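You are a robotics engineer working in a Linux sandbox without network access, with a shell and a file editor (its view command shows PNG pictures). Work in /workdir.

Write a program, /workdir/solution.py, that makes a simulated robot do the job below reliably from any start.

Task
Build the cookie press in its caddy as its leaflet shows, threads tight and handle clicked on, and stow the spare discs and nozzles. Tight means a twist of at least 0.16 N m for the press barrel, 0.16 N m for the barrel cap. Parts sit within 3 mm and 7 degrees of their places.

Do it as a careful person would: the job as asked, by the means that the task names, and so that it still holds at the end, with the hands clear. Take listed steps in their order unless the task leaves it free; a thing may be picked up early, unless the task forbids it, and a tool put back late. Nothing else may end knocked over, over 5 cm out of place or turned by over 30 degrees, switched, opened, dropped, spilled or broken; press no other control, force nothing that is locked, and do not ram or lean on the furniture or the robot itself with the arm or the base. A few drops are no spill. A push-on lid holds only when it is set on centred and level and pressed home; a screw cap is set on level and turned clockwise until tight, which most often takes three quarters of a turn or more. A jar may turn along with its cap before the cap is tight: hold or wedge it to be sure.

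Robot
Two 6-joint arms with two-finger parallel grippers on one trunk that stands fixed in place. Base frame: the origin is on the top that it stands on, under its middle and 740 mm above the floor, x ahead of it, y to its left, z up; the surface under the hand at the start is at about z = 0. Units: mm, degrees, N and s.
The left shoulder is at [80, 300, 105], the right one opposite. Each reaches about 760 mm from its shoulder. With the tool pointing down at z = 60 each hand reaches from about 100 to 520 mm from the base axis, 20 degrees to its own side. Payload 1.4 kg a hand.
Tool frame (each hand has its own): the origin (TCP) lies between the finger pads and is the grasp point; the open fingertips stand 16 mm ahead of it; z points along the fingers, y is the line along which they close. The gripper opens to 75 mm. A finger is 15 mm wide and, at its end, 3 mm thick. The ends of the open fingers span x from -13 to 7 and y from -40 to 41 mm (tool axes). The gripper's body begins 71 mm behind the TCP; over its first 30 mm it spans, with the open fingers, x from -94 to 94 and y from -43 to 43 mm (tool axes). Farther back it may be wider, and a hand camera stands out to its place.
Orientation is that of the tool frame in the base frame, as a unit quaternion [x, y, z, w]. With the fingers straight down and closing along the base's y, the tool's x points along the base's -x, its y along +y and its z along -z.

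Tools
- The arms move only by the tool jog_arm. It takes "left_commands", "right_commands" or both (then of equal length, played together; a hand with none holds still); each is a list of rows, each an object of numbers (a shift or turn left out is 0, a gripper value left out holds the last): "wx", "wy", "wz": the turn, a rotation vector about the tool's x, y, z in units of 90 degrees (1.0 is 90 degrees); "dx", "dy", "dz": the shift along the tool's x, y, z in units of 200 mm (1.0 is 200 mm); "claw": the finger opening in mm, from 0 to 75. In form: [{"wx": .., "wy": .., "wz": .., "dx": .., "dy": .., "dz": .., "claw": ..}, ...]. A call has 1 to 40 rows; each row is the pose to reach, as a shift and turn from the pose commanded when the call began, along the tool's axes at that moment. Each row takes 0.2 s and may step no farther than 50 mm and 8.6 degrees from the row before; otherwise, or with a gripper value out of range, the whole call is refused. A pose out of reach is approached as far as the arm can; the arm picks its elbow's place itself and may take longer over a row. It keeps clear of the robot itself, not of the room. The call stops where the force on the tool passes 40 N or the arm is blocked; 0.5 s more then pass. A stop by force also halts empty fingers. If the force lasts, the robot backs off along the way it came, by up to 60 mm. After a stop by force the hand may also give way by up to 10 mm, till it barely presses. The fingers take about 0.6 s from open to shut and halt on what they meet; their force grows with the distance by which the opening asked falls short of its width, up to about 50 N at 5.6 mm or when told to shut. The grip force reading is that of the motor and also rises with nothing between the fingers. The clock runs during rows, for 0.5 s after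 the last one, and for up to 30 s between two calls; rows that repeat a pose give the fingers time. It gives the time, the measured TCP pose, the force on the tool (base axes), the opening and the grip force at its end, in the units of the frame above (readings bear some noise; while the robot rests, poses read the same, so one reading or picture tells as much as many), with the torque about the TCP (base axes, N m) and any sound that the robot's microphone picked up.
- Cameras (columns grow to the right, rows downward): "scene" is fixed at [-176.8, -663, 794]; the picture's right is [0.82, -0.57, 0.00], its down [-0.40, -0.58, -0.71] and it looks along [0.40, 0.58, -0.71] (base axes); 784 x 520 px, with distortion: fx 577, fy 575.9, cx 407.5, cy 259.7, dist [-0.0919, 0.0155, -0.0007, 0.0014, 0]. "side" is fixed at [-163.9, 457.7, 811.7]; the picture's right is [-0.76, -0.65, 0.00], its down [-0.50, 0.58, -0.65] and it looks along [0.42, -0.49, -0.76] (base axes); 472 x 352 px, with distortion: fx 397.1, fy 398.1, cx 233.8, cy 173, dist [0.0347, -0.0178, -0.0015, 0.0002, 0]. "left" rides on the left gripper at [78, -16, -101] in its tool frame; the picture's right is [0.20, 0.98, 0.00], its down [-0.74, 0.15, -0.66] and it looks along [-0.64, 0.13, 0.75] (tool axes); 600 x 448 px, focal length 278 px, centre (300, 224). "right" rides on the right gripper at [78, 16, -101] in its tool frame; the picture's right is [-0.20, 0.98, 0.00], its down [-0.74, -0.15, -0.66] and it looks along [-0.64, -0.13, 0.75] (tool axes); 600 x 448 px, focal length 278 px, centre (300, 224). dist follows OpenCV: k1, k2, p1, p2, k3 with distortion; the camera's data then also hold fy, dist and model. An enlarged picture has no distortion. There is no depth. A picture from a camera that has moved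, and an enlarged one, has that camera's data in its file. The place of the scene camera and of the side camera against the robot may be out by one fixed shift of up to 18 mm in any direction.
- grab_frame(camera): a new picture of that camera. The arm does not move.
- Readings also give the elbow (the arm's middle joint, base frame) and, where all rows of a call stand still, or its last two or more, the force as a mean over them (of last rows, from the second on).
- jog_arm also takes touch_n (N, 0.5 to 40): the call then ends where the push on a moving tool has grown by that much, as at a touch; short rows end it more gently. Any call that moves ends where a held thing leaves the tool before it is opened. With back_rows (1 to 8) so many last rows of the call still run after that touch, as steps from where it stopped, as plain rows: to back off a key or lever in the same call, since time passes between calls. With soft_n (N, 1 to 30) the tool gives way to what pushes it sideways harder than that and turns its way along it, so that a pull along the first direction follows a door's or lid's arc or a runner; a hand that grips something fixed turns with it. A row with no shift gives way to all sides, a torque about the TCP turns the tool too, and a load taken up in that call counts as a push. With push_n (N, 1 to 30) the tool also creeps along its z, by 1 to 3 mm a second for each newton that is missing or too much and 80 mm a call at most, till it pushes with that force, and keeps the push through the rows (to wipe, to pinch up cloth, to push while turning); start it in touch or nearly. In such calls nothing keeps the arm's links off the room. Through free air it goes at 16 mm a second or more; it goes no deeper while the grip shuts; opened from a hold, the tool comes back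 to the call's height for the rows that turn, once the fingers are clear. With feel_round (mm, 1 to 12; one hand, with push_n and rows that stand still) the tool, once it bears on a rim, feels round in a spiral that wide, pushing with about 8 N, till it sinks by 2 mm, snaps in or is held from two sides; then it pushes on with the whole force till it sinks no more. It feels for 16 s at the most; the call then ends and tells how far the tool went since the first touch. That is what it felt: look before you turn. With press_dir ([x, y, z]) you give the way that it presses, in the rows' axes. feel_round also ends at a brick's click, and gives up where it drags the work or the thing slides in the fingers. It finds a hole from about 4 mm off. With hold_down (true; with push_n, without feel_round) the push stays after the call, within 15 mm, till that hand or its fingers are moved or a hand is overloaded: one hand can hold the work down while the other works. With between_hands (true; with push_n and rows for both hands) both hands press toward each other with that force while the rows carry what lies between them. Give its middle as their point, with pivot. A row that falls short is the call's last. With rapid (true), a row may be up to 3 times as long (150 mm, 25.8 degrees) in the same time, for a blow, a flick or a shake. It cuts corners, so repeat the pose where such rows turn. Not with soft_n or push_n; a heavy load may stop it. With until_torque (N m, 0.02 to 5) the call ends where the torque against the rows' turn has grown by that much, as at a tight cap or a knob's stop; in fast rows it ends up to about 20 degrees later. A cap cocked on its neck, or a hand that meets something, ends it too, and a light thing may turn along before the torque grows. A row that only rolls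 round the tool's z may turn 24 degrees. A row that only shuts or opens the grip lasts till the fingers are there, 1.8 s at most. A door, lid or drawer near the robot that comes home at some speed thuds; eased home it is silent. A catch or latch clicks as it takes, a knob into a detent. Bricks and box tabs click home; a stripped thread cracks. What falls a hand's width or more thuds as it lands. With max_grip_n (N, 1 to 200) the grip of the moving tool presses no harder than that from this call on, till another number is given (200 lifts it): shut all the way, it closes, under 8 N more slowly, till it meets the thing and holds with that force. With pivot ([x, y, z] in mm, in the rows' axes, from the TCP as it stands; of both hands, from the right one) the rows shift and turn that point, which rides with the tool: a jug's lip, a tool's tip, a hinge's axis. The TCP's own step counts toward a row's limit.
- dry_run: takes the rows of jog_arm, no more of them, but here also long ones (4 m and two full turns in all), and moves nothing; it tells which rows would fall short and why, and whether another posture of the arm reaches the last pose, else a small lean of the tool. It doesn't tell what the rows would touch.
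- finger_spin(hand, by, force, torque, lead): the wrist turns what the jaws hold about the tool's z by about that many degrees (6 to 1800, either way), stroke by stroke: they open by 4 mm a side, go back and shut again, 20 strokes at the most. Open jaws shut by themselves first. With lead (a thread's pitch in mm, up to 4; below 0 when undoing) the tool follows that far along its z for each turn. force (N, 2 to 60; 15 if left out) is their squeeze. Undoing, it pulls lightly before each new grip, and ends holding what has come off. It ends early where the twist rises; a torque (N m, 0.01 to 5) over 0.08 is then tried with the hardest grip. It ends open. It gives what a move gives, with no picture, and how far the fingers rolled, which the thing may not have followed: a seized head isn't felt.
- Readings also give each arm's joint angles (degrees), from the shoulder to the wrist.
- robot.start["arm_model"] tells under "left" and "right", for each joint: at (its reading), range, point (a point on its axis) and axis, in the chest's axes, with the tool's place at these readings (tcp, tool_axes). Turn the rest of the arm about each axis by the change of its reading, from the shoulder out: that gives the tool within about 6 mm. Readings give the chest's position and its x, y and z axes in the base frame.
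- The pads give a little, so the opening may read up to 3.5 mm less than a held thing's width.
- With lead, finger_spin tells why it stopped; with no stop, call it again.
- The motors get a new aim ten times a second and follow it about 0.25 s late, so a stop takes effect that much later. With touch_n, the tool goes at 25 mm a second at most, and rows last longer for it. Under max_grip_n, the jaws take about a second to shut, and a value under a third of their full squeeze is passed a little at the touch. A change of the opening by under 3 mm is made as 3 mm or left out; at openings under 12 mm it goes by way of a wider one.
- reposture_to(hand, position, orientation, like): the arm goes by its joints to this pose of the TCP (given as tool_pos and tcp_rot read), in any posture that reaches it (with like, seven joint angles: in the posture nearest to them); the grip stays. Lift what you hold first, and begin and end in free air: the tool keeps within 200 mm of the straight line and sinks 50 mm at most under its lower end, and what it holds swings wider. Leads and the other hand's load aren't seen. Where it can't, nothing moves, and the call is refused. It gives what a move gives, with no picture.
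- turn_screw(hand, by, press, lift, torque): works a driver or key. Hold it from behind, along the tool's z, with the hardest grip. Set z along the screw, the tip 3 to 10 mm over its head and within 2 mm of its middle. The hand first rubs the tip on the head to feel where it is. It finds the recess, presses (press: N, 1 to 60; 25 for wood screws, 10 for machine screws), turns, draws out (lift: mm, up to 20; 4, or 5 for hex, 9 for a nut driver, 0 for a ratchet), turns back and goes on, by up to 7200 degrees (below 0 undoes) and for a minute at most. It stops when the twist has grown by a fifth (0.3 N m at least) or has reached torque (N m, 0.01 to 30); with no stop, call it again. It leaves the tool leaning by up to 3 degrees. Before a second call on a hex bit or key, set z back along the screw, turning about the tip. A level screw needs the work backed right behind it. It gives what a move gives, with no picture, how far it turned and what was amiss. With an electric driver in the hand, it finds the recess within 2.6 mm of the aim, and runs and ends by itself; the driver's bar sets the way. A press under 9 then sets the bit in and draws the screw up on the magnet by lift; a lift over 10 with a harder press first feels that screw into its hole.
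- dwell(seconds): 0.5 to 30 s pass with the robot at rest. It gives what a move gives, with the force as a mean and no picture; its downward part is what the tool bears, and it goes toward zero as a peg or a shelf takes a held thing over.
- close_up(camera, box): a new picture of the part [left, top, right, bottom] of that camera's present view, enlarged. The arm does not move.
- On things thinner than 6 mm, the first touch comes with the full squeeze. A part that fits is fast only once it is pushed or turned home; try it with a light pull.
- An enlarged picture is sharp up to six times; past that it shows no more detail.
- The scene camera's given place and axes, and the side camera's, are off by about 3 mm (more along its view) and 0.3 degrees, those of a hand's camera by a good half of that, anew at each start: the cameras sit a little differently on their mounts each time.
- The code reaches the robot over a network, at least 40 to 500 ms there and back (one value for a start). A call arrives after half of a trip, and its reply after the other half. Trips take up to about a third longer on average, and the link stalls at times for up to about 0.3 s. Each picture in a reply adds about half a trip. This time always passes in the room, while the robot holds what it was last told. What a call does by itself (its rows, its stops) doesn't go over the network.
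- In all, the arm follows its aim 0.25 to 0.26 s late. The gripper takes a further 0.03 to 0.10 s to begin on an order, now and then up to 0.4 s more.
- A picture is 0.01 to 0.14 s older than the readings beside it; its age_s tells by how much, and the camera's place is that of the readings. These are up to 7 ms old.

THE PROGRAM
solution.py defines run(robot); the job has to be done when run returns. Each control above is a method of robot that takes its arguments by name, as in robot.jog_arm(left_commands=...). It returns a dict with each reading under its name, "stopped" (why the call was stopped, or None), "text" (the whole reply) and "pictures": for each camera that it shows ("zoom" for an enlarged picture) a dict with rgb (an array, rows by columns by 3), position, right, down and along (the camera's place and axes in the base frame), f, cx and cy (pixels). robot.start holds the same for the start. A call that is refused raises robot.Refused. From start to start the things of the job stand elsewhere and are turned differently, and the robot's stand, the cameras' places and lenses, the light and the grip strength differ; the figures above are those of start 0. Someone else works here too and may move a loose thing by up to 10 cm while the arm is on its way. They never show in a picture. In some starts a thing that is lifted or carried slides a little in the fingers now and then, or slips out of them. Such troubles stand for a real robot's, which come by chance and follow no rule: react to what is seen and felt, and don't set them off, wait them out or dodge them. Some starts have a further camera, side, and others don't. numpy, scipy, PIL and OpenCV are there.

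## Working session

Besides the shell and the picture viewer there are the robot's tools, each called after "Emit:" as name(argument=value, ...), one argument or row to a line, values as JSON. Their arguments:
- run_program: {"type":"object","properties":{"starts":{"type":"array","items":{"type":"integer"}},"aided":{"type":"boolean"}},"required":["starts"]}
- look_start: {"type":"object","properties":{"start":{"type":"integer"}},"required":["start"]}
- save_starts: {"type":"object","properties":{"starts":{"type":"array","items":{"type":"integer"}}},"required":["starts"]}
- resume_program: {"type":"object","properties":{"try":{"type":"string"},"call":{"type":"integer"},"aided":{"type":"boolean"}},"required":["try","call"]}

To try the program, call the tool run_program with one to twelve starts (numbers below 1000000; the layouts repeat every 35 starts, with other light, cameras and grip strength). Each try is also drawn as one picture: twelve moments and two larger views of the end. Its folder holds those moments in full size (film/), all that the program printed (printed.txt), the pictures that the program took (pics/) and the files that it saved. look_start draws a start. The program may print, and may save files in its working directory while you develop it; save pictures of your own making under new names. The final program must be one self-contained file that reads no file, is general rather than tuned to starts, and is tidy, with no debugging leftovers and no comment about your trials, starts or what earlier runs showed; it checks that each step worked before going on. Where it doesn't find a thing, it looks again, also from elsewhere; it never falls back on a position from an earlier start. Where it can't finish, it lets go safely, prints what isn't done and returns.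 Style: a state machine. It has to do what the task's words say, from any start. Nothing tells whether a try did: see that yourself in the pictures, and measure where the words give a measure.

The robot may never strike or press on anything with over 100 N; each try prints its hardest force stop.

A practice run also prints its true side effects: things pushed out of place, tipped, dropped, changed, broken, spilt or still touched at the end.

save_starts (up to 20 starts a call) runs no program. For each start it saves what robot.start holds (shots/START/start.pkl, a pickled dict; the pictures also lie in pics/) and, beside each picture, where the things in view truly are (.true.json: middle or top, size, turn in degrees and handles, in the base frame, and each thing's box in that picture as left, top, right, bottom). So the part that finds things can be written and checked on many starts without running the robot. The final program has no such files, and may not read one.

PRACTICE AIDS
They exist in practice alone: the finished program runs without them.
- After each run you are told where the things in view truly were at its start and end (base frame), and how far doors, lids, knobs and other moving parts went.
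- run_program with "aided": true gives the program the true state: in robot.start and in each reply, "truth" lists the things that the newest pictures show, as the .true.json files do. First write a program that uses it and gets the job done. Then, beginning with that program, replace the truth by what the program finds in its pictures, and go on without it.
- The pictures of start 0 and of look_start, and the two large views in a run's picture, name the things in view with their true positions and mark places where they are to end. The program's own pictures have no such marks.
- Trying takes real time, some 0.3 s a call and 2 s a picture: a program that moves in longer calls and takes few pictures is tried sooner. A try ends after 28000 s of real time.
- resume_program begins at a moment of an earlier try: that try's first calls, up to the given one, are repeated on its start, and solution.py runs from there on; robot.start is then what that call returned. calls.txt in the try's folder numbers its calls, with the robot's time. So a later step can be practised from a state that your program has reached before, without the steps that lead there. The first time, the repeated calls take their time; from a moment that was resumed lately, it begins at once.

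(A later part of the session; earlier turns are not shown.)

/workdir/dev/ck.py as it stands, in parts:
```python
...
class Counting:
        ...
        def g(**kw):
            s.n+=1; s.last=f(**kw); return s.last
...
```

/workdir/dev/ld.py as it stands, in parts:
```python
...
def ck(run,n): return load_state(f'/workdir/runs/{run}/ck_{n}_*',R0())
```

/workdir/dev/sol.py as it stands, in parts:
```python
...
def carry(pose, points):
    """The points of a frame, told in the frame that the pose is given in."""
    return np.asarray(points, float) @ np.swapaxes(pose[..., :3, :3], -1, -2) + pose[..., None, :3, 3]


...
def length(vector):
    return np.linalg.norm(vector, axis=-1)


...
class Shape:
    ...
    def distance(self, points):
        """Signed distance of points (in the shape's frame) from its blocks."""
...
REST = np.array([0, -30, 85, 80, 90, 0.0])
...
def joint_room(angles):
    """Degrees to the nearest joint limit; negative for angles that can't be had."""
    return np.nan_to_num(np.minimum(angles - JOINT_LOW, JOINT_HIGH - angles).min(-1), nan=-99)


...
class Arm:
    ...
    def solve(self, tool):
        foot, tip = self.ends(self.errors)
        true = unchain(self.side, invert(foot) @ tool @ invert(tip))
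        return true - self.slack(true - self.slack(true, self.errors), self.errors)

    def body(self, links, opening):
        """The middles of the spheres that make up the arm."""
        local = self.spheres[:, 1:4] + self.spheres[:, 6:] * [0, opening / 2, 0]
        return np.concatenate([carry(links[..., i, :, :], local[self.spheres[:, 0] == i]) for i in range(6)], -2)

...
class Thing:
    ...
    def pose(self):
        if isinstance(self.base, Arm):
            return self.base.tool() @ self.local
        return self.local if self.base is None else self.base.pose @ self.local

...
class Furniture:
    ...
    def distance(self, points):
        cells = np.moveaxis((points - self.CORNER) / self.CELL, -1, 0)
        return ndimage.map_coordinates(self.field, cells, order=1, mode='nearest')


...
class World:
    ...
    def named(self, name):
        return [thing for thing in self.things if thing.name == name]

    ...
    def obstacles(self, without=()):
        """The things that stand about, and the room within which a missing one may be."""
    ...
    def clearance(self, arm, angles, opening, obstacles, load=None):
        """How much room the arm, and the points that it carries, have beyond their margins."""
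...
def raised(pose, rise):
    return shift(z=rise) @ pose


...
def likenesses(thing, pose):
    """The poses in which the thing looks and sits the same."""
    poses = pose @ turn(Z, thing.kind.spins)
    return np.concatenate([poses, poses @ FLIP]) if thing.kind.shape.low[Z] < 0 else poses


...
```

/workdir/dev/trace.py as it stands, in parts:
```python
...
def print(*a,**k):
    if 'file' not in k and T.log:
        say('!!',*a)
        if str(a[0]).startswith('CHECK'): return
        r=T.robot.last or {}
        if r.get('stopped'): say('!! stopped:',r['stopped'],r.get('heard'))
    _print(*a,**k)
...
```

```bash
cd /workdir; cat dev/trace.py dev/ck.py dev/nostow.py dev/lg.sh dev/dm.py dev/ld.py dev/n2.py dev/fake.py; cat dev/lay.txt | head -80; ls runs 2>/dev/null | tail; ls
```

```text
import time
from PIL import Image
np.set_printoptions(suppress=True,linewidth=200,precision=1)
NAMES={'cookie press caddy':'caddy','six-sided foot ring':'ring','plunger':'plunger','icing nozzle':'nozzle','press barrel':'barrel','barrel cap':'cap','plunger handle':'handle','disc drainer':'drainer',**{c+' pattern disc':c for c in('red',*SLOTS)}}
class T: n=0; log=None; robot=None; job=None; C=None; t0=time.time(); saved=0
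def say(*a):
    print(T.robot.n,*a,file=T.log,flush=True)
def shot(tag,v,sh,pose,scene):
    im=(255*(np.clip(v.rgb,0,255)/255)**0.7).astype(np.uint8)
    P,n,e=outline(sh,pose,v,scene)
    if len(P):
        uv,n=v.trace(pose,P,n)
        for p,ok in zip(uv,nearest_edges(v,uv,n,e,0.8)[1]>0.5): cv2.circle(im,tuple((p*8).round().astype(int)),8,(0,255,0) if ok else (255,0,255),-1,cv2.LINE_AA,3)
    cv2.putText(im,f'{T.n} {tag}',(5,18),0,0.6,(0,0,255),2); Image.fromarray(im).save(f'd{T.n:03d}.jpg',quality=85); T.n+=1
def versus(thing,pose):
    tr=(T.robot.last or {}).get('truth') or []; job=T.job
    for t in tr:
        if NAMES.get(t['name'])=='caddy': T.C=shift(*t['centre'][:2])@turn(Z,t['yaw'])
    if T.C is None or not job.caddy.known: return ''
    D=job.caddy.pose@invert(T.C); m=carry(pose,[thing.shape.middle])[0]
    c=[(m-carry(D,[t['centre']])[0],t) for t in tr if NAMES.get(t['name'])==thing.name]
    if not c: return 'no truth'
    d,t=min(c,key=lambda x:length(x[0])); return f"err {d} tilt {t['tilt']} incaddy {carry(invert(T.C),[t['centre']])[0]}"
def dump(kind,thing,v,fit,k):
    job=T.job; pic=dict(T.robot.last['pictures']['zoom']); pic['rgb']=cv2.imencode('.png',pic['rgb'])[1]
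    arm=min(job.arms,key=lambda a:length((a.tool()@a.lens)[:3,3]-v.eye))
    pickle.dump(dict(kind=kind,name=thing.name,pic=pic,cam=v.pose,fit=tuple(fit),tool=arm.tool(),opening=arm.opening,truth=T.robot.last.get('truth'),C=T.C,seat=k.get('seat'),
      things=[(t.name,t.pose if t.known else None,t is thing,t.base.name if t.base else None) for t in job.world.things]),open(f'd{T.n:03d}.pkl','wb'))
def trace(kind,*a,**k):
    if kind=='state':
        job,state=a; T.job=job; say('==',state.__name__,job.step.name,f"t={(T.robot.last or T.robot.start).get('time_s')} real={time.time()-T.t0:.0f}")
        if state.__name__=='approach': p=job.plan; say('   plan',job.thing.name,p.arm.name,'lean',p.grip.lean,'final' if p.final else f'stop {p.target.place[:3,3]}',round(p.cost),'from',p.source.place[:3,3])
        if state.__name__ in('choose','take_stock') and T.robot.n>T.saved and KEEP: T.saved=T.robot.n; slim(job); save_state(job,T.robot,state.__name__+'_'+job.step.name)
    elif kind=='grasp':
        job=a[0]; say('   grasp',job.arm.opening,twist_between(job.tool,job.arm.tool()))
    elif kind=='down':
        job=a[0]; say('   down',a[1],twist_between(job.tool,job.arm.tool()),job.arm.force,job.arm.reading.get('heard') or '')
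    elif kind=='stroke':
        job=a[0]; say('   stroke',np.round(a[1:]),'z',round(job.height(),1),'Tz',round(job.arm.torque[2],2),(job.arm.reading['stopped'] or '')[-30:],job.arm.reading.get('heard') or '')
    else:
        thing,v,sh,fit=a; job=T.job; scene=k.get('scene') or job.world.scene([thing])
        extra=f"score {k['score']:.2f} at {fit.pose[:3,3]}" if 'score' in k else f"off {twist_between(k['seat'],fit.pose)}" if 'seat' in k else f"moved {twist_between(thing.pose,fit.pose)[:3 if kind=='approach' else 6]}"
        say(f'   [{T.n}]',kind,thing.name,f'm={fit.match:.2f}',extra,versus(thing,fit.pose) if thing.name not in('caddy','drainer') else ''); dump(kind,thing,v,fit,k); shot(kind+' '+thing.name,v,sh,fit.pose,scene)
_print=print
def print(*a,**k):
    if 'file' not in k and T.log:
        say('!!',*a)
        if str(a[0]).startswith('CHECK'): return
        r=T.robot.last or {}
        if r.get('stopped'): say('!! stopped:',r['stopped'],r.get('heard'))
    _print(*a,**k)
def slim(job):
    for L in job.survey.lookouts.values():
        for k in('rgb','tones','hues','lattice_rays'): L.view.__dict__.pop(k,None)
    F=job.world.furniture; F.field=np.minimum(F.field,150)
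KEEP=True; RESUME=None; UNTIL=None
def run(robot):
    T.robot=robot=Counting(robot); T.log=open('log.txt','w'); say('clock',time.strftime('%H:%M:%S'))
    if RESUME:
        job=load_state(RESUME,robot); T.saved=robot.n; state=getattr(job,RESUME.split('ck_')[1].split('_',1)[1].rstrip('*').rsplit('_',1)[0])
    else: job=Job(robot); state=job.wake
    if UNTIL: UNTIL(job)
    try: job.run(state); job.report()
    except Exception:
        import traceback; say(traceback.format_exc()); raise
    say('clock',time.strftime('%H:%M:%S'))
import pickle, io, glob
class Counting:
    def __init__(s,robot,n=0): s._r=robot; s.n=n; s.start=robot.start; s.Refused=robot.Refused; s.last=None
    def __getattr__(s,k):
        f=getattr(s._r,k)
        def g(**kw):
            s.n+=1; s.last=f(**kw); return s.last
        return g
def _ids():
    d={id(k):('kind',n) for n,k in KINDS.items()}; d.update({id(k.shape):('shape',n) for n,k in KINDS.items()}); return d
def save_state(obj,robot,tag):
    ids=_ids()
    class Pk(pickle.Pickler):
        def persistent_id(s,o):
            if isinstance(o,Counting): return ('robot',0)
            if isinstance(o,type) and globals().get(o.__name__) is o and o.__module__==Arm.__module__: return ('cls',o.__name__)
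            if isinstance(o,np.ndarray) and o.dtype==np.float32 and o.ndim==2 and o.shape[1]==3 and len(o)>100000: return ('places',0)
            return ids.get(id(o))
    import gzip
    with gzip.open(f'ck_{robot.n}_{tag}.pkl','wb',compresslevel=1) as f: Pk(f).dump(obj)
    print('CHECKPOINT',tag,'call',robot.n)
def load_state(path,robot):
    class Un(pickle.Unpickler):
        def persistent_load(s,p):
            if p[0]=='places': return Furniture().places
            return robot if p[0]=='robot' else globals()[p[1]] if p[0]=='cls' else KINDS[p[1]] if p[0]=='kind' else KINDS[p[1]].shape
    import gzip
    path=glob.glob(path)[0]
    if robot is not None: robot.n=int(path.split('ck_')[1].split('_')[0])
    return Un(gzip.open(path,'rb')).load()

def UNTIL(job):
    for s in job.steps:
        if s.stowing: s.setbacks=99
#!/bin/bash
# lg.sh run [from] : compact log
grep -v -E 'spot|calibrate|CHECKP|== (choose|release|grasp|check|insert|bring|approach|recover|stroke|swing_back|start_screwing)|refit caddy m=0.[5-9]|down (5|0).0' /workdir/runs/$1/log.txt | awk -v f=${2:-0} '$1>=f' | sed 's/  */ /g; s/\[ /[/g' | cut -c1-${3:-140}
import sys,glob,numpy as np
from PIL import Image
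from mont import mont
d=glob.glob(f'/workdir/runs/{sys.argv[1]}*')[0]; ims=[np.array(Image.open(f'{d}/d{int(i):03d}.jpg')) for i in sys.argv[2:]]
mont(ims,3 if len(ims)>4 else 2,scale=0.85 if len(ims)>4 else 1)
import sys,glob,os
os.environ['OMP_NUM_THREADS']='1'
import numpy as np
src=''.join(open(f).read() for f in sorted(glob.glob('/workdir/src/*.py')))+open('/workdir/dev/ck.py').read()
exec(src,globals())
def trace(*a,**k): pass
np.set_printoptions(suppress=True,linewidth=200,precision=1)
class R0:
    n=0
def ck(run,n): return load_state(f'/workdir/runs/{run}/ck_{n}_*',R0())
from ld import *
import pickle,json,time
exec(open('fake.py').read().split('\n',1)[1].replace('F.build()','F.build([])'))
def sim(n,verbose=True):
    w=fakeworld(n,True); caddy=w.named('caddy')[0]; placed=[]; out=[]
    for step in leaflet_steps():
        goal=caddy.pose@step.seat; things=sorted([t for t in w.named(step.name) if t not in placed],key=lambda t:length(t.middle-goal[:3,3]))
        if not things: out.append('?'); continue
        th=things[0]; s=''; t0=time.time()
        for k in range(5):
            p=plan_transfer(w,th,step,goal)
            if p is None: s+='NONE'; break
            s+=f'{p.arm.name[0]}{p.grip.lean}' + ('' if p.final else '>')
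            if p.final: break
            th.put(p.target.place)
        if 'NONE' in s or '>' in s or p.cost>90 or step.name in('plunger','cap','handle'): out.append(f'{step.name[:3]}:{s}'+(f'({p.cost:.0f})' if p and p.cost>60 else '')+(f' {time.time()-t0:.0f}s' if time.time()-t0>8 else ''))
        th.put(step.seat,caddy); placed.append(th)
    print(n,' '.join(out),flush=True)
if __name__=='__main__':
    for n in map(int,sys.argv[1:]): sim(n)
from util import *
import time
NAMES={'cookie press caddy':'caddy','six-sided foot ring':'ring','plunger':'plunger','icing nozzle':'nozzle','press barrel':'barrel','barrel cap':'cap','plunger handle':'handle','disc drainer':'drainer',**{c+' pattern disc':c for c in('red',*SLOTS)}}
def truepose(t):
    k=NAMES[t['name']]; c=np.array(t['centre']); R=turn(Z,t['yaw'])
    if k in SLOTS or k=='red': return shift(*c)@R@turn(X,t['tilt'])
    if k=='drainer': return shift(c[0],c[1],0)@R
    return shift(*c)@R@turn(Y,t['tilt'])@shift(z=-t['size'][2]/2)
def truths(s):
    out=[]
    for f in glob.glob(f'/workdir/shots/{s}/pics/*.true.json'):
        for t in json.load(open(f))['things']:
            if not any(o['name']==t['name'] and o['centre']==t['centre'] for o in out): out.append(t)
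    return out
class FakeRobot:
    def __init__(s,n): s.start=pickle.load(open(f'/workdir/shots/{n}/start.pkl','rb'))
def fakeworld(n,wedge=False):
    r=FakeRobot(n); arms=[Arm(r,'left',1),Arm(r,'right',-1)]; things=[]
    for t in truths(n):
        if t['name'] in NAMES and NAMES[t['name']]!='drainer': th=Thing(NAMES[t['name']]); th.put(truepose(t)); things.append(th)
    red=[t for t in things if t.name=='red'][0]; d=Thing('drainer'); d.put(red.pose@shift(0,45,-18)); things.append(d)
    w=World(arms,things); F=w.furniture; P=F.places; cy=[t for t in things if t.name=='caddy'][0].pose[1,3]
    if wedge: F.seen_through=~((np.abs(P[...,1]-cy)<215)&(P[...,2]<270)&behind_backdrop(P)); F.build()
    for a in arms: a.angles=a.goal=a.aim=REST.copy()
    return w
def heightmap(w):
    F=w.furniture; H=((F.field==0)[...,:32]*np.arange(1,33)).max(-1)*10; H=H[::-1,::-1][10:100]
    im=cv2.applyColorMap(np.clip(H*0.85,0,255).astype(np.uint8),cv2.COLORMAP_JET)[...,::-1].copy(); im[H==0]=255; im=cv2.resize(im,None,fx=3.5,fy=3.5,interpolation=cv2.INTER_NEAREST)
    for t in w.things:
        if t.known:
            c=carry(t.pose,t.kind.skin if t.name not in('caddy','drainer') else rectangle(*t.shape.high[:2],0))
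            cv2.polylines(im,[cv2.convexHull((np.c_[1095-c[:,1],745-c[:,0]]*0.35).astype(np.int32))],True,(0,0,0))
    return im
0 True cap(427,-373) blue(387,121) caddy(308,-163 y-109 t0) drilled rail(350,390) green(448,77) N(125,173) N(151,86) N(172,332) N(482,266) plunger(250,-516) hdl(438,-264) barrel(211,-401 y-179 t93) purple(430,134) red(348,79 y-73 t0) ring(147,-150) yellow(405,63)
1 True cap(143,-381) blue(379,85) caddy(283,-197 y-89 t0) green(413,18) N(111,-139) N(183,-290) N(220,58) N(385,193) plunger(332,-618) hdl(207,-591) barrel(417,-209 y6 t93) purple(424,77) red(325,65 y-100 t0) ring(348,-412) square post(370,370) yellow(369,25)
2 True cap(402,-420) blue(362,211) caddy(210,-105 y-41 t0) disc drainer(367,183 y-69 t0) green(425,171) N(191,118) N(232,311) N(341,61) N(509,249) plunger(409,-21) hdl(401,-312) barrel(421,-167 y108 t93) purple(404,227) red(325,166 y-69 t0) ring(166,-368) yellow(383,155)
3 True cap(117,-100) blue(364,259) caddy(291,-5 y-90 t0) disc drainer(361,230 y-87 t0) green(413,201) N(114,94) N(187,64) N(366,325) N(408,380) plunger(442,-271) hdl(199,-346) barrel(404,42 y-92 t93) purple(409,261) red(316,228 y-87 t0) ring(239,-229) yellow(368,199)
4 True cap(173,-106) blue(399,287) caddy(294,6 y-87 t0) disc drainer(395,259 y-90 t0) green(445,227) N(200,396) N(346,360) N(380,-35) N(401,116) plunger(412,-255) hdl(172,-227) barrel(446,-160 y179 t93) purple(444,287) red(350,259 y-90 t0) ring(140,41) yellow(400,227)
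5 True cap(255,-236) blue(424,303) caddy(250,1 y-129 t0) disc drainer(415,276 y-97 t0) green(461,238) N(162,231) N(304,195) N(436,167) N(480,6) plunger(419,-120) hdl(484,-288) barrel(226,-371 y-93 t93) purple(468,298) red(371,281 y-97 t0) ring(350,-292) yellow(417,244)
6 True cap(529,-371) blue(387,220) caddy(337,-72 y17 t0) disc drainer(383,192 y-88 t0) green(434,162) N(114,-1) N(291,95) N(411,52) N(615,175) plunger(431,-233) hdl(192,-415) barrel(179,-232 y121 t93) purple(432,222) red(338,190 y-88 t0) ring(267,-498) yellow(389,160)
7 True cap(187,-371) blue(270,240) caddy(267,-21 y31 t0) disc drainer(268,212 y-86 t0) drilled rail(300,440) green(320,184) N(-14,204) N(392,193) N(412,315) plunger(173,-188) hdl(343,-272) barrel(447,-436 y2 t93) purple(315,244) red(223,208 y-86 t0) ring(293,-375) yellow(275,181)
8 True cap(375,-530) blue(334,-29) caddy(280,-318 y169 t0) green(378,-90) N(56,-100) N(158,126) N(195,-91) N(210,32) plunger(282,-639) hdl(294,-476) barrel(101,-514 y120 t93) purple(379,-30) red(283,-57 y-91 t0) ring(562,-645) square post(370,270) yellow(333,-89)
9 True cap(177,-190) blue(336,163) caddy(290,-122 y-91 t0) drilled rail(350,390) green(380,101) N(93,86) N(184,197) N(192,112) N(441,68) plunger(438,-168) hdl(362,-526) barrel(426,-68 y177 t93) purple(381,161) red(286,136 y-92 t0) ring(172,4) yellow(335,103)
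10 True cap(318,-46) blue(334,237) caddy(154,-16 y-91 t0) disc drainer(326,209 y-96 t0) green(372,172) N(11,73) N(185,318) N(254,343) N(401,-21) plunger(148,-213) hdl(323,-244) barrel(198,-347 y-42 t93) purple(378,232) red(281,214 y-96 t0) ring(375,-161) yellow(327,177)
11 True cap(159,-306) blue(336,110) caddy(311,-266 y-84 t0) green(352,37) N(112,14) N(156,-192) N(287,-49) N(447,-7) plunger(385,-593) hdl(269,-618) barrel(468,-324 y64 t93) purple(377,91) red(279,105 y-115 t0) ring(103,-479) square post(370,370) yellow(311,56)
12 True cap(106,-167) blue(330,319) caddy(313,37 y-88 t0) disc drainer(327,290 y-85 t0) green(380,263) N(193,98) N(455,329) N(456,257) N(516,452) plunger(501,-315) hdl(387,-334) barrel(354,-203 y143 t93) purple(375,323) red(283,286 y-85 t0) ring(105,23) yellow(335,259)
13 True cap(186,-322) blue(388,288) caddy(267,2 y-88 t0) disc drainer(381,260 y-94 t0) green(429,225) N(121,53) N(136,-33) N(381,24) N(384,155) plunger(80,-56) hdl(234,-234) barrel(359,-203 y-176 t93) purple(433,285) red(336,263 y-94 t0) ring(375,-401) yellow(384,228)
14 True cap(192,-77) blue(403,278) caddy(300,-20 y-90 t0) disc drainer(405,249 y-77 t0) green(461,229) N(106,426) N(149,39) N(287,310) N(448,31) plunger(307,-342) hdl(308,-228) barrel(444,-220 y-126 t93) purple(447,288) red(361,239 y-77 t0) ring(420,-349) yellow(417,219)
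15 True cap(411,-247) blue(387,197) caddy(300,-120 y-90 t0) drilled rail(350,390) green(445,150) N(95,97) N(214,-118) N(260,236) N(367,318) plunger(139,-432) hdl(125,-113) barrel(427,-45 y-99 t93) purple(431,208) red(345,158 y-77 t0) ring(238,-418) yellow(401,139)
16 True cap(116,-25) blue(379,232) caddy(339,-49 y-101 t0) disc drainer(375,203 y-88 t0) green(427,173) N(185,229) N(257,247) N(268,348) N(595,183) plunger(203,-428) hdl(347,-347) barrel(214,-54 y71 t93) purple(424,233) red(331,201 y-88 t0) ring(442,-411) yellow(382,172)
17 True cap(114,-170) blue(407,275) caddy(256,36 y177 t0) disc drainer(400,247 y-94 t0) green(447,212) N(144,256) N(175,180) N(439,365) N(557,283) plunger(383,-311) hdl(259,-315) barrel(384,-170 y145 t93) purple(452,272) red(355,250 y-94 t0) ring(248,-146) yellow(402,215)
18 True cap(237,-161) blue(406,354) caddy(242,36 y166 t0) disc drainer(398,326 y-95 t0) green(446,290) N(155,191) N(222,296) N(413,164) N(548,312) plunger(308,218) hdl(323,-226) barrel(514,-289 y-133 t93) purple(450,350) red(354,330 y-95 t0) ring(223,-282) yellow(401,294)
19 True cap(380,-143) blue(376,511) caddy(333,199 y-87 t0) green(422,452) N(73,521) N(157,305) N(169,214) N(257,585) plunger(220,-69) hdl(515,-59) barrel(163,91 y163 t93) purple(421,512) red(327,482 y-89 t0) screw knob(230,770) ring(240,-226) yellow(377,451)
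20 True cap(66,-468) blue(403,74) caddy(344,-201 y-87 t0) green(437,7) N(191,-205) N(210,181) N(237,-42) N(441,173) plunger(269,-458) hdl(234,-353) barrel(388,-489 y48 t93) purple(448,66) red(349,55 y-100 t0) ring(464,-262) square post(370,370) yellow(393,15)
21 True cap(430,-222) blue(386,441) caddy(343,63 y1 t0) disc drainer(379,413 y-93 t0) green(427,379) N(259,244) N(259,415) N(390,153) N(468,260) plunger(235,-62) hdl(394,-53) barrel(134,-119 y125 t93) purple(431,439) red(334,416 y-93 t0) ring(376,227) yellow(382,381)
22 True cap(181,-301) blue(371,225) caddy(233,-56 y-88 t0) disc drainer(359,199 y-105 t0) green(400,156) N(42,113) N(120,-16) N(230,235) N(418,26) plunger(377,-289) hdl(347,-429) barrel(365,-121 y131 t93) purple(415,214) red(316,210 y-105 t0) ring(100,-158) yellow(356,167)
23 True cap(371,-534) blue(382,88) caddy(291,-208 y-88 t0) green(448,52) N(207,-172) N(228,224) N(392,194) N(398,-198) plunger(310,-442) hdl(110,-464) barrel(436,-350 y-7 t93) purple(423,106) red(348,42 y-66 t0) ring(156,-294) square post(370,370) yellow(407,33)
24 True cap(221,-704) blue(320,-99) caddy(309,-403 y-90 t0) green(337,-172) N(146,-84) N(423,3) N(424,-458) N(587,-98) plunger(443,-668) hdl(362,-690) barrel(32,-642 y118 t93) purple(361,-117) red(263,-105 y-114 t0) ring(187,-552) square post(370,170) yellow(296,-154)
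25 True cap(295,-138) blue(370,341) caddy(228,85 y13 t0) disc drainer(368,313 y-84 t0) green(420,286) N(194,275) N(225,228) N(226,481) N(558,261) plunger(364,-407) hdl(282,-330) barrel(459,-281 y139 t93) purple(415,346) red(323,308 y-84 t0) ring(177,-229) yellow(376,282)
26 True cap(217,86) blue(399,176) caddy(327,-127 y-5 t0) disc drainer(389,149 y-101 t0) green(432,108) N(123,32) N(271,375) N(282,310) N(324,19) plunger(290,-236) hdl(235,-21) barrel(346,-371 y-82 t93) purple(443,167) red(344,157 y-101 t0) ring(196,-295) yellow(387,117)
27 True cap(426,-492) blue(269,-222) caddy(304,-513 y-85 t0) green(292,-293) N(163,-471) N(386,-202) N(426,-182) N(441,-298) plunger(503,-798) hdl(410,-611) barrel(93,-585 y115 t93) purple(312,-236) red(213,-232 y-109 t0) ring(109,-835) slate base(330,300) yellow(250,-278)
28 True cap(239,-337) blue(380,167) caddy(309,-103 y-94 t0) drilled rail(350,390) green(422,104) N(181,-56) N(191,139) N(257,169) N(400,272) plunger(136,-353) hdl(476,-381) barrel(350,-359 y131 t93) purple(425,164) red(329,141 y-94 t0) ring(444,-101) yellow(377,107)
29 True cap(393,-206) blue(370,61) caddy(187,-131 y-97 t0) green(423,8) N(134,195) N(314,-174) N(369,164) N(483,-174) plunger(200,-520) hdl(154,-393) barrel(360,-329 y24 t93) purple(414,68) red(324,26 y-82 t0) ring(474,-290) square post(370,370) yellow(378,2)
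30 True cap(413,30) blue(375,254) caddy(295,-60 y-91 t0) disc drainer(369,226 y-93 t0) green(417,191) N(142,180) N(184,-86) N(256,291) N(310,362) plunger(116,-124) hdl(404,-383) barrel(366,-269 y176 t93) purple(420,251) red(324,228 y-93 t0) ring(187,-242) yellow(372,194)
31 True cap(387,103) blue(314,306) caddy(243,-19 y-98 t0) disc drainer(300,281 y-109 t0) green(337,234) N(53,151) N(128,-98) N(245,412) N(348,399) plunger(323,-439) hdl(242,-266) barrel(375,-293 y-15 t93) purple(357,291) red(258,296 y-109 t0) ring(386,-128) yellow(294,249)
32 True cap(182,-431) blue(393,234) caddy(278,-164 y-95 t0) disc drainer(388,206 y-90 t0) green(438,175) N(136,154) N(232,338) N(313,393) N(543,263) plunger(514,-374) hdl(91,-41) barrel(506,-275 y-169 t93) purple(438,235) red(343,206 y-90 t0) ring(327,80) yellow(393,174)
33 True cap(425,-163) blue(312,219) caddy(300,-120 y-90 t0) drilled rail(350,390) green(351,155) N(115,-97) N(217,-32) N(304,92) N(411,-65) plunger(449,-434) hdl(273,-446) barrel(187,-252 y-62 t93) purple(357,215) red(259,195 y-95 t0) ring(427,-311) yellow(306,159)
34 True cap(123,-30) blue(352,221) caddy(311,-60 y-97 t0) disc drainer(338,196 y-108 t0) green(375,150) N(115,84) N(192,153) N(209,6) N(479,301) plunger(122,-393) hdl(332,-266) barrel(389,-424 y-1 t93) purple(394,207) red(295,210 y-108 t0) ring(436,-191) yellow(333,164)
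023_start3
023_start5
024_start1
024_start16
024_start21
024_start25
024_start28
024_start32
024_start45
024_start6
dev
pics
runs
shots
solution.py
src
start0
```

```bash
cd /workdir; for r in runs/024_*; do echo $r $(ls $r | grep ck_ | sort -t_ -k2 -n | tail -2); tail -3 $r/log.txt | cut -c1-150; done; free -m; du -sh runs
```

```text
runs/024_start1 ck_31_take_stock_green.pkl
59    [25] spot ring m=0.55 score 0.32 at [ 342.5 -411.3   -0.6] err [-2.  -1.4 -0.6] tilt 0 incaddy [216.1  61.2  14. ]
60    [26] spot handle m=0.61 score 0.49 at [ 201.5 -590.5   -3.4] err [-2.2 -1.4 -3.9] tilt 0 incaddy [392.6 -82.9  14. ]
63    [27] spot ring m=0.66 score 0.73 at [ 342.2 -413.1   -1.6] err [-2.3 -3.2 -1.6] tilt 0 incaddy [216.1  61.2  14. ]
runs/024_start16 ck_490_choose_barrel.pkl ck_550_choose_barrel.pkl
                        ~~~~~~~~~~~~~~~~~~~~~~~~^^^^^^^^
KeyError: 'zoom'

runs/024_start21 ck_213_choose_nozzle.pkl ck_238_choose_nozzle.pkl
                        ~~~~~~~~~~~~~~~~~~~~~~~~^^^^^^^^
KeyError: 'zoom'

runs/024_start25 ck_34_take_stock_green.pkl
73    [34] spot handle m=0.66 score 0.59 at [ 285.2 -328.2   -2.1] err [-0.7 -3.7 -2.6] tilt 0 incaddy [ -40.7 -416.5   14. ]
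74    [35] spot barrel m=0.76 score 0.69 at [ 510.8 -311.9   24.9] err [ 1.4 -4.4 -2.8] tilt 93 incaddy [ 142.7 -408.6   25. ]
83    [36] spot plunger m=0.80 score 0.20 at [ 373.3 -398.3    0.7] err [2.  0.3 0.7] tilt 0 incaddy [  21.8 -510.    80. ]
runs/024_start28 ck_458_choose_plunger.pkl ck_466_choose_plunger.pkl
466 == park plunger t=None real=1774
468 !! Not done: plunger, cap, handle
468 clock 23:01:21
runs/024_start32 ck_29_take_stock_green.pkl
46    [19] spot ring m=0.46 score 0.29 at [325.5  72.4   0.7] err [1.5 0.9 0.7] tilt 0 incaddy [-247.3   27.5   14. ]
47    [20] spot nozzle m=0.38 score 0.30 at [332.5  60.7   0.1] err [196.8 -91.3   0.1] tilt 0 incaddy [-304.4 -169.2   20. ]
51    [21] spot cap m=0.85 score 0.76 at [ 163.1 -437.4   -2.1] err [ 1.3 -3.2 -2.1] tilt 0 incaddy [274.4 -72.4   9. ]
runs/024_start45 ck_200_choose_purple.pkl ck_225_choose_nozzle.pkl
                        ~~~~~~~~~~~~~~~~~~~~~~~~^^^^^^^^
KeyError: 'zoom'

runs/024_start6 ck_296_choose_nozzle.pkl ck_318_choose_nozzle.pkl
            'at least two-dimensional' % a.ndim)
numpy.linalg.LinAlgError: 0-dimensional array given. Array must be at least two-dimensional

               total        used        free      shared  buff/cache   available
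Mem:            3984         329        3268          13         612        3655
Swap:              0           0           0
2.4G	runs
```

```bash
mkdir -p /tmp && cat > /tmp/ed.py <<'EOF'
def sub(path,a,b,count=1):
    p='/workdir/'+path; s=open(p).read()
    assert s.count(a)>=1, (path,'missing',a[:60])
    assert count==0 or s.count(a)==count, (path,'count',s.count(a),a[:60])
    open(p,'w').write(s.replace(a,b))
EOF
cd /workdir/dev; export OMP_NUM_THREADS=1 OPENBLAS_NUM_THREADS=1
cat > q1.py <<'EOF'
from ld import *
j=ck('024_start28',458); w=j.world; th=w.named('plunger')[0]; print(th.pose[:3,3])
for a in w.arms: a.angles=REST.copy()
for arm in w.arms:
  for number,grip in enumerate(th.kind.grips):
    places=likenesses(th,th.pose); tools=places@grip.pose; top=160
    rises=np.maximum(top+16-carry(tools,[[-6.5,0,16],[7,0,16]])[...,Z].min(1),40)
    ang=arm.solve(raised(tools[:,None],rises[:,None]*[0,.3,.65,1])); room=joint_room(ang).min(1)
    ok=np.flatnonzero(room>0)
    if len(ok):
        A=ang[ok].reshape(-1,6); g=w.clearance(arm,A,40,w.obstacles([th])+[(th.shape,th.pose)]).reshape(-1,4).min(1)
        b=g.argmax()
        if g[b]>-25:
            links=arm.links(ang[ok[b]]); S=arm.body(links,40); T_=arm.spheres; hand=T_[:,0]>=4; trunk=T_[:,0]<=1
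            own=(length(S[:,hand,None]-S[:,None,trunk])-T_[hand,4,None]-T_[trunk,4]).min()
            print(arm.name,grip.lean,round(grip.pose[2,3]),len(ok),'gap',g[b].round(1),'room',room[ok[b]].round(1),'own',own.round(1),'furn',(w.furniture.distance(S)-T_[:,4]-T_[:,5]-8)[:,T_[:,0]>=2].min().round(1),ang[ok[b],0])
EOF
python q1.py
```

```text
[ 147.6 -353.     0. ]
right 30 149 2 gap -0.6 room 2.2 own 3.3 furn 73.0 [-27.3 -54.5 129.4  79.3  93.   11.2]
right 40 149 2 gap -1.5 room 6.1 own 0.6 furn 73.0 [-18.7 -64.7 133.2  76.7  99.6  17. ]
right 30 117 2 gap -5.9 room 2.2 own -12.7 furn 73.0 [-27.6 -58.2 137.7  74.8  92.8  10.9]
right 40 117 2 gap -8.3 room 6.1 own -19.9 furn 73.0 [-19.2 -69.4 141.2  73.5  99.3  16.6]
right 30 77 2 gap -17.2 room 2.2 own -33.5 furn 65.7 [-28.  -62.6 147.5  69.2  92.6  10.6]
right 40 77 2 gap -10.7 room 6.1 own -27.2 furn 66.4 [-19.8 -75.6 150.8  70.   98.9  16.1]
```

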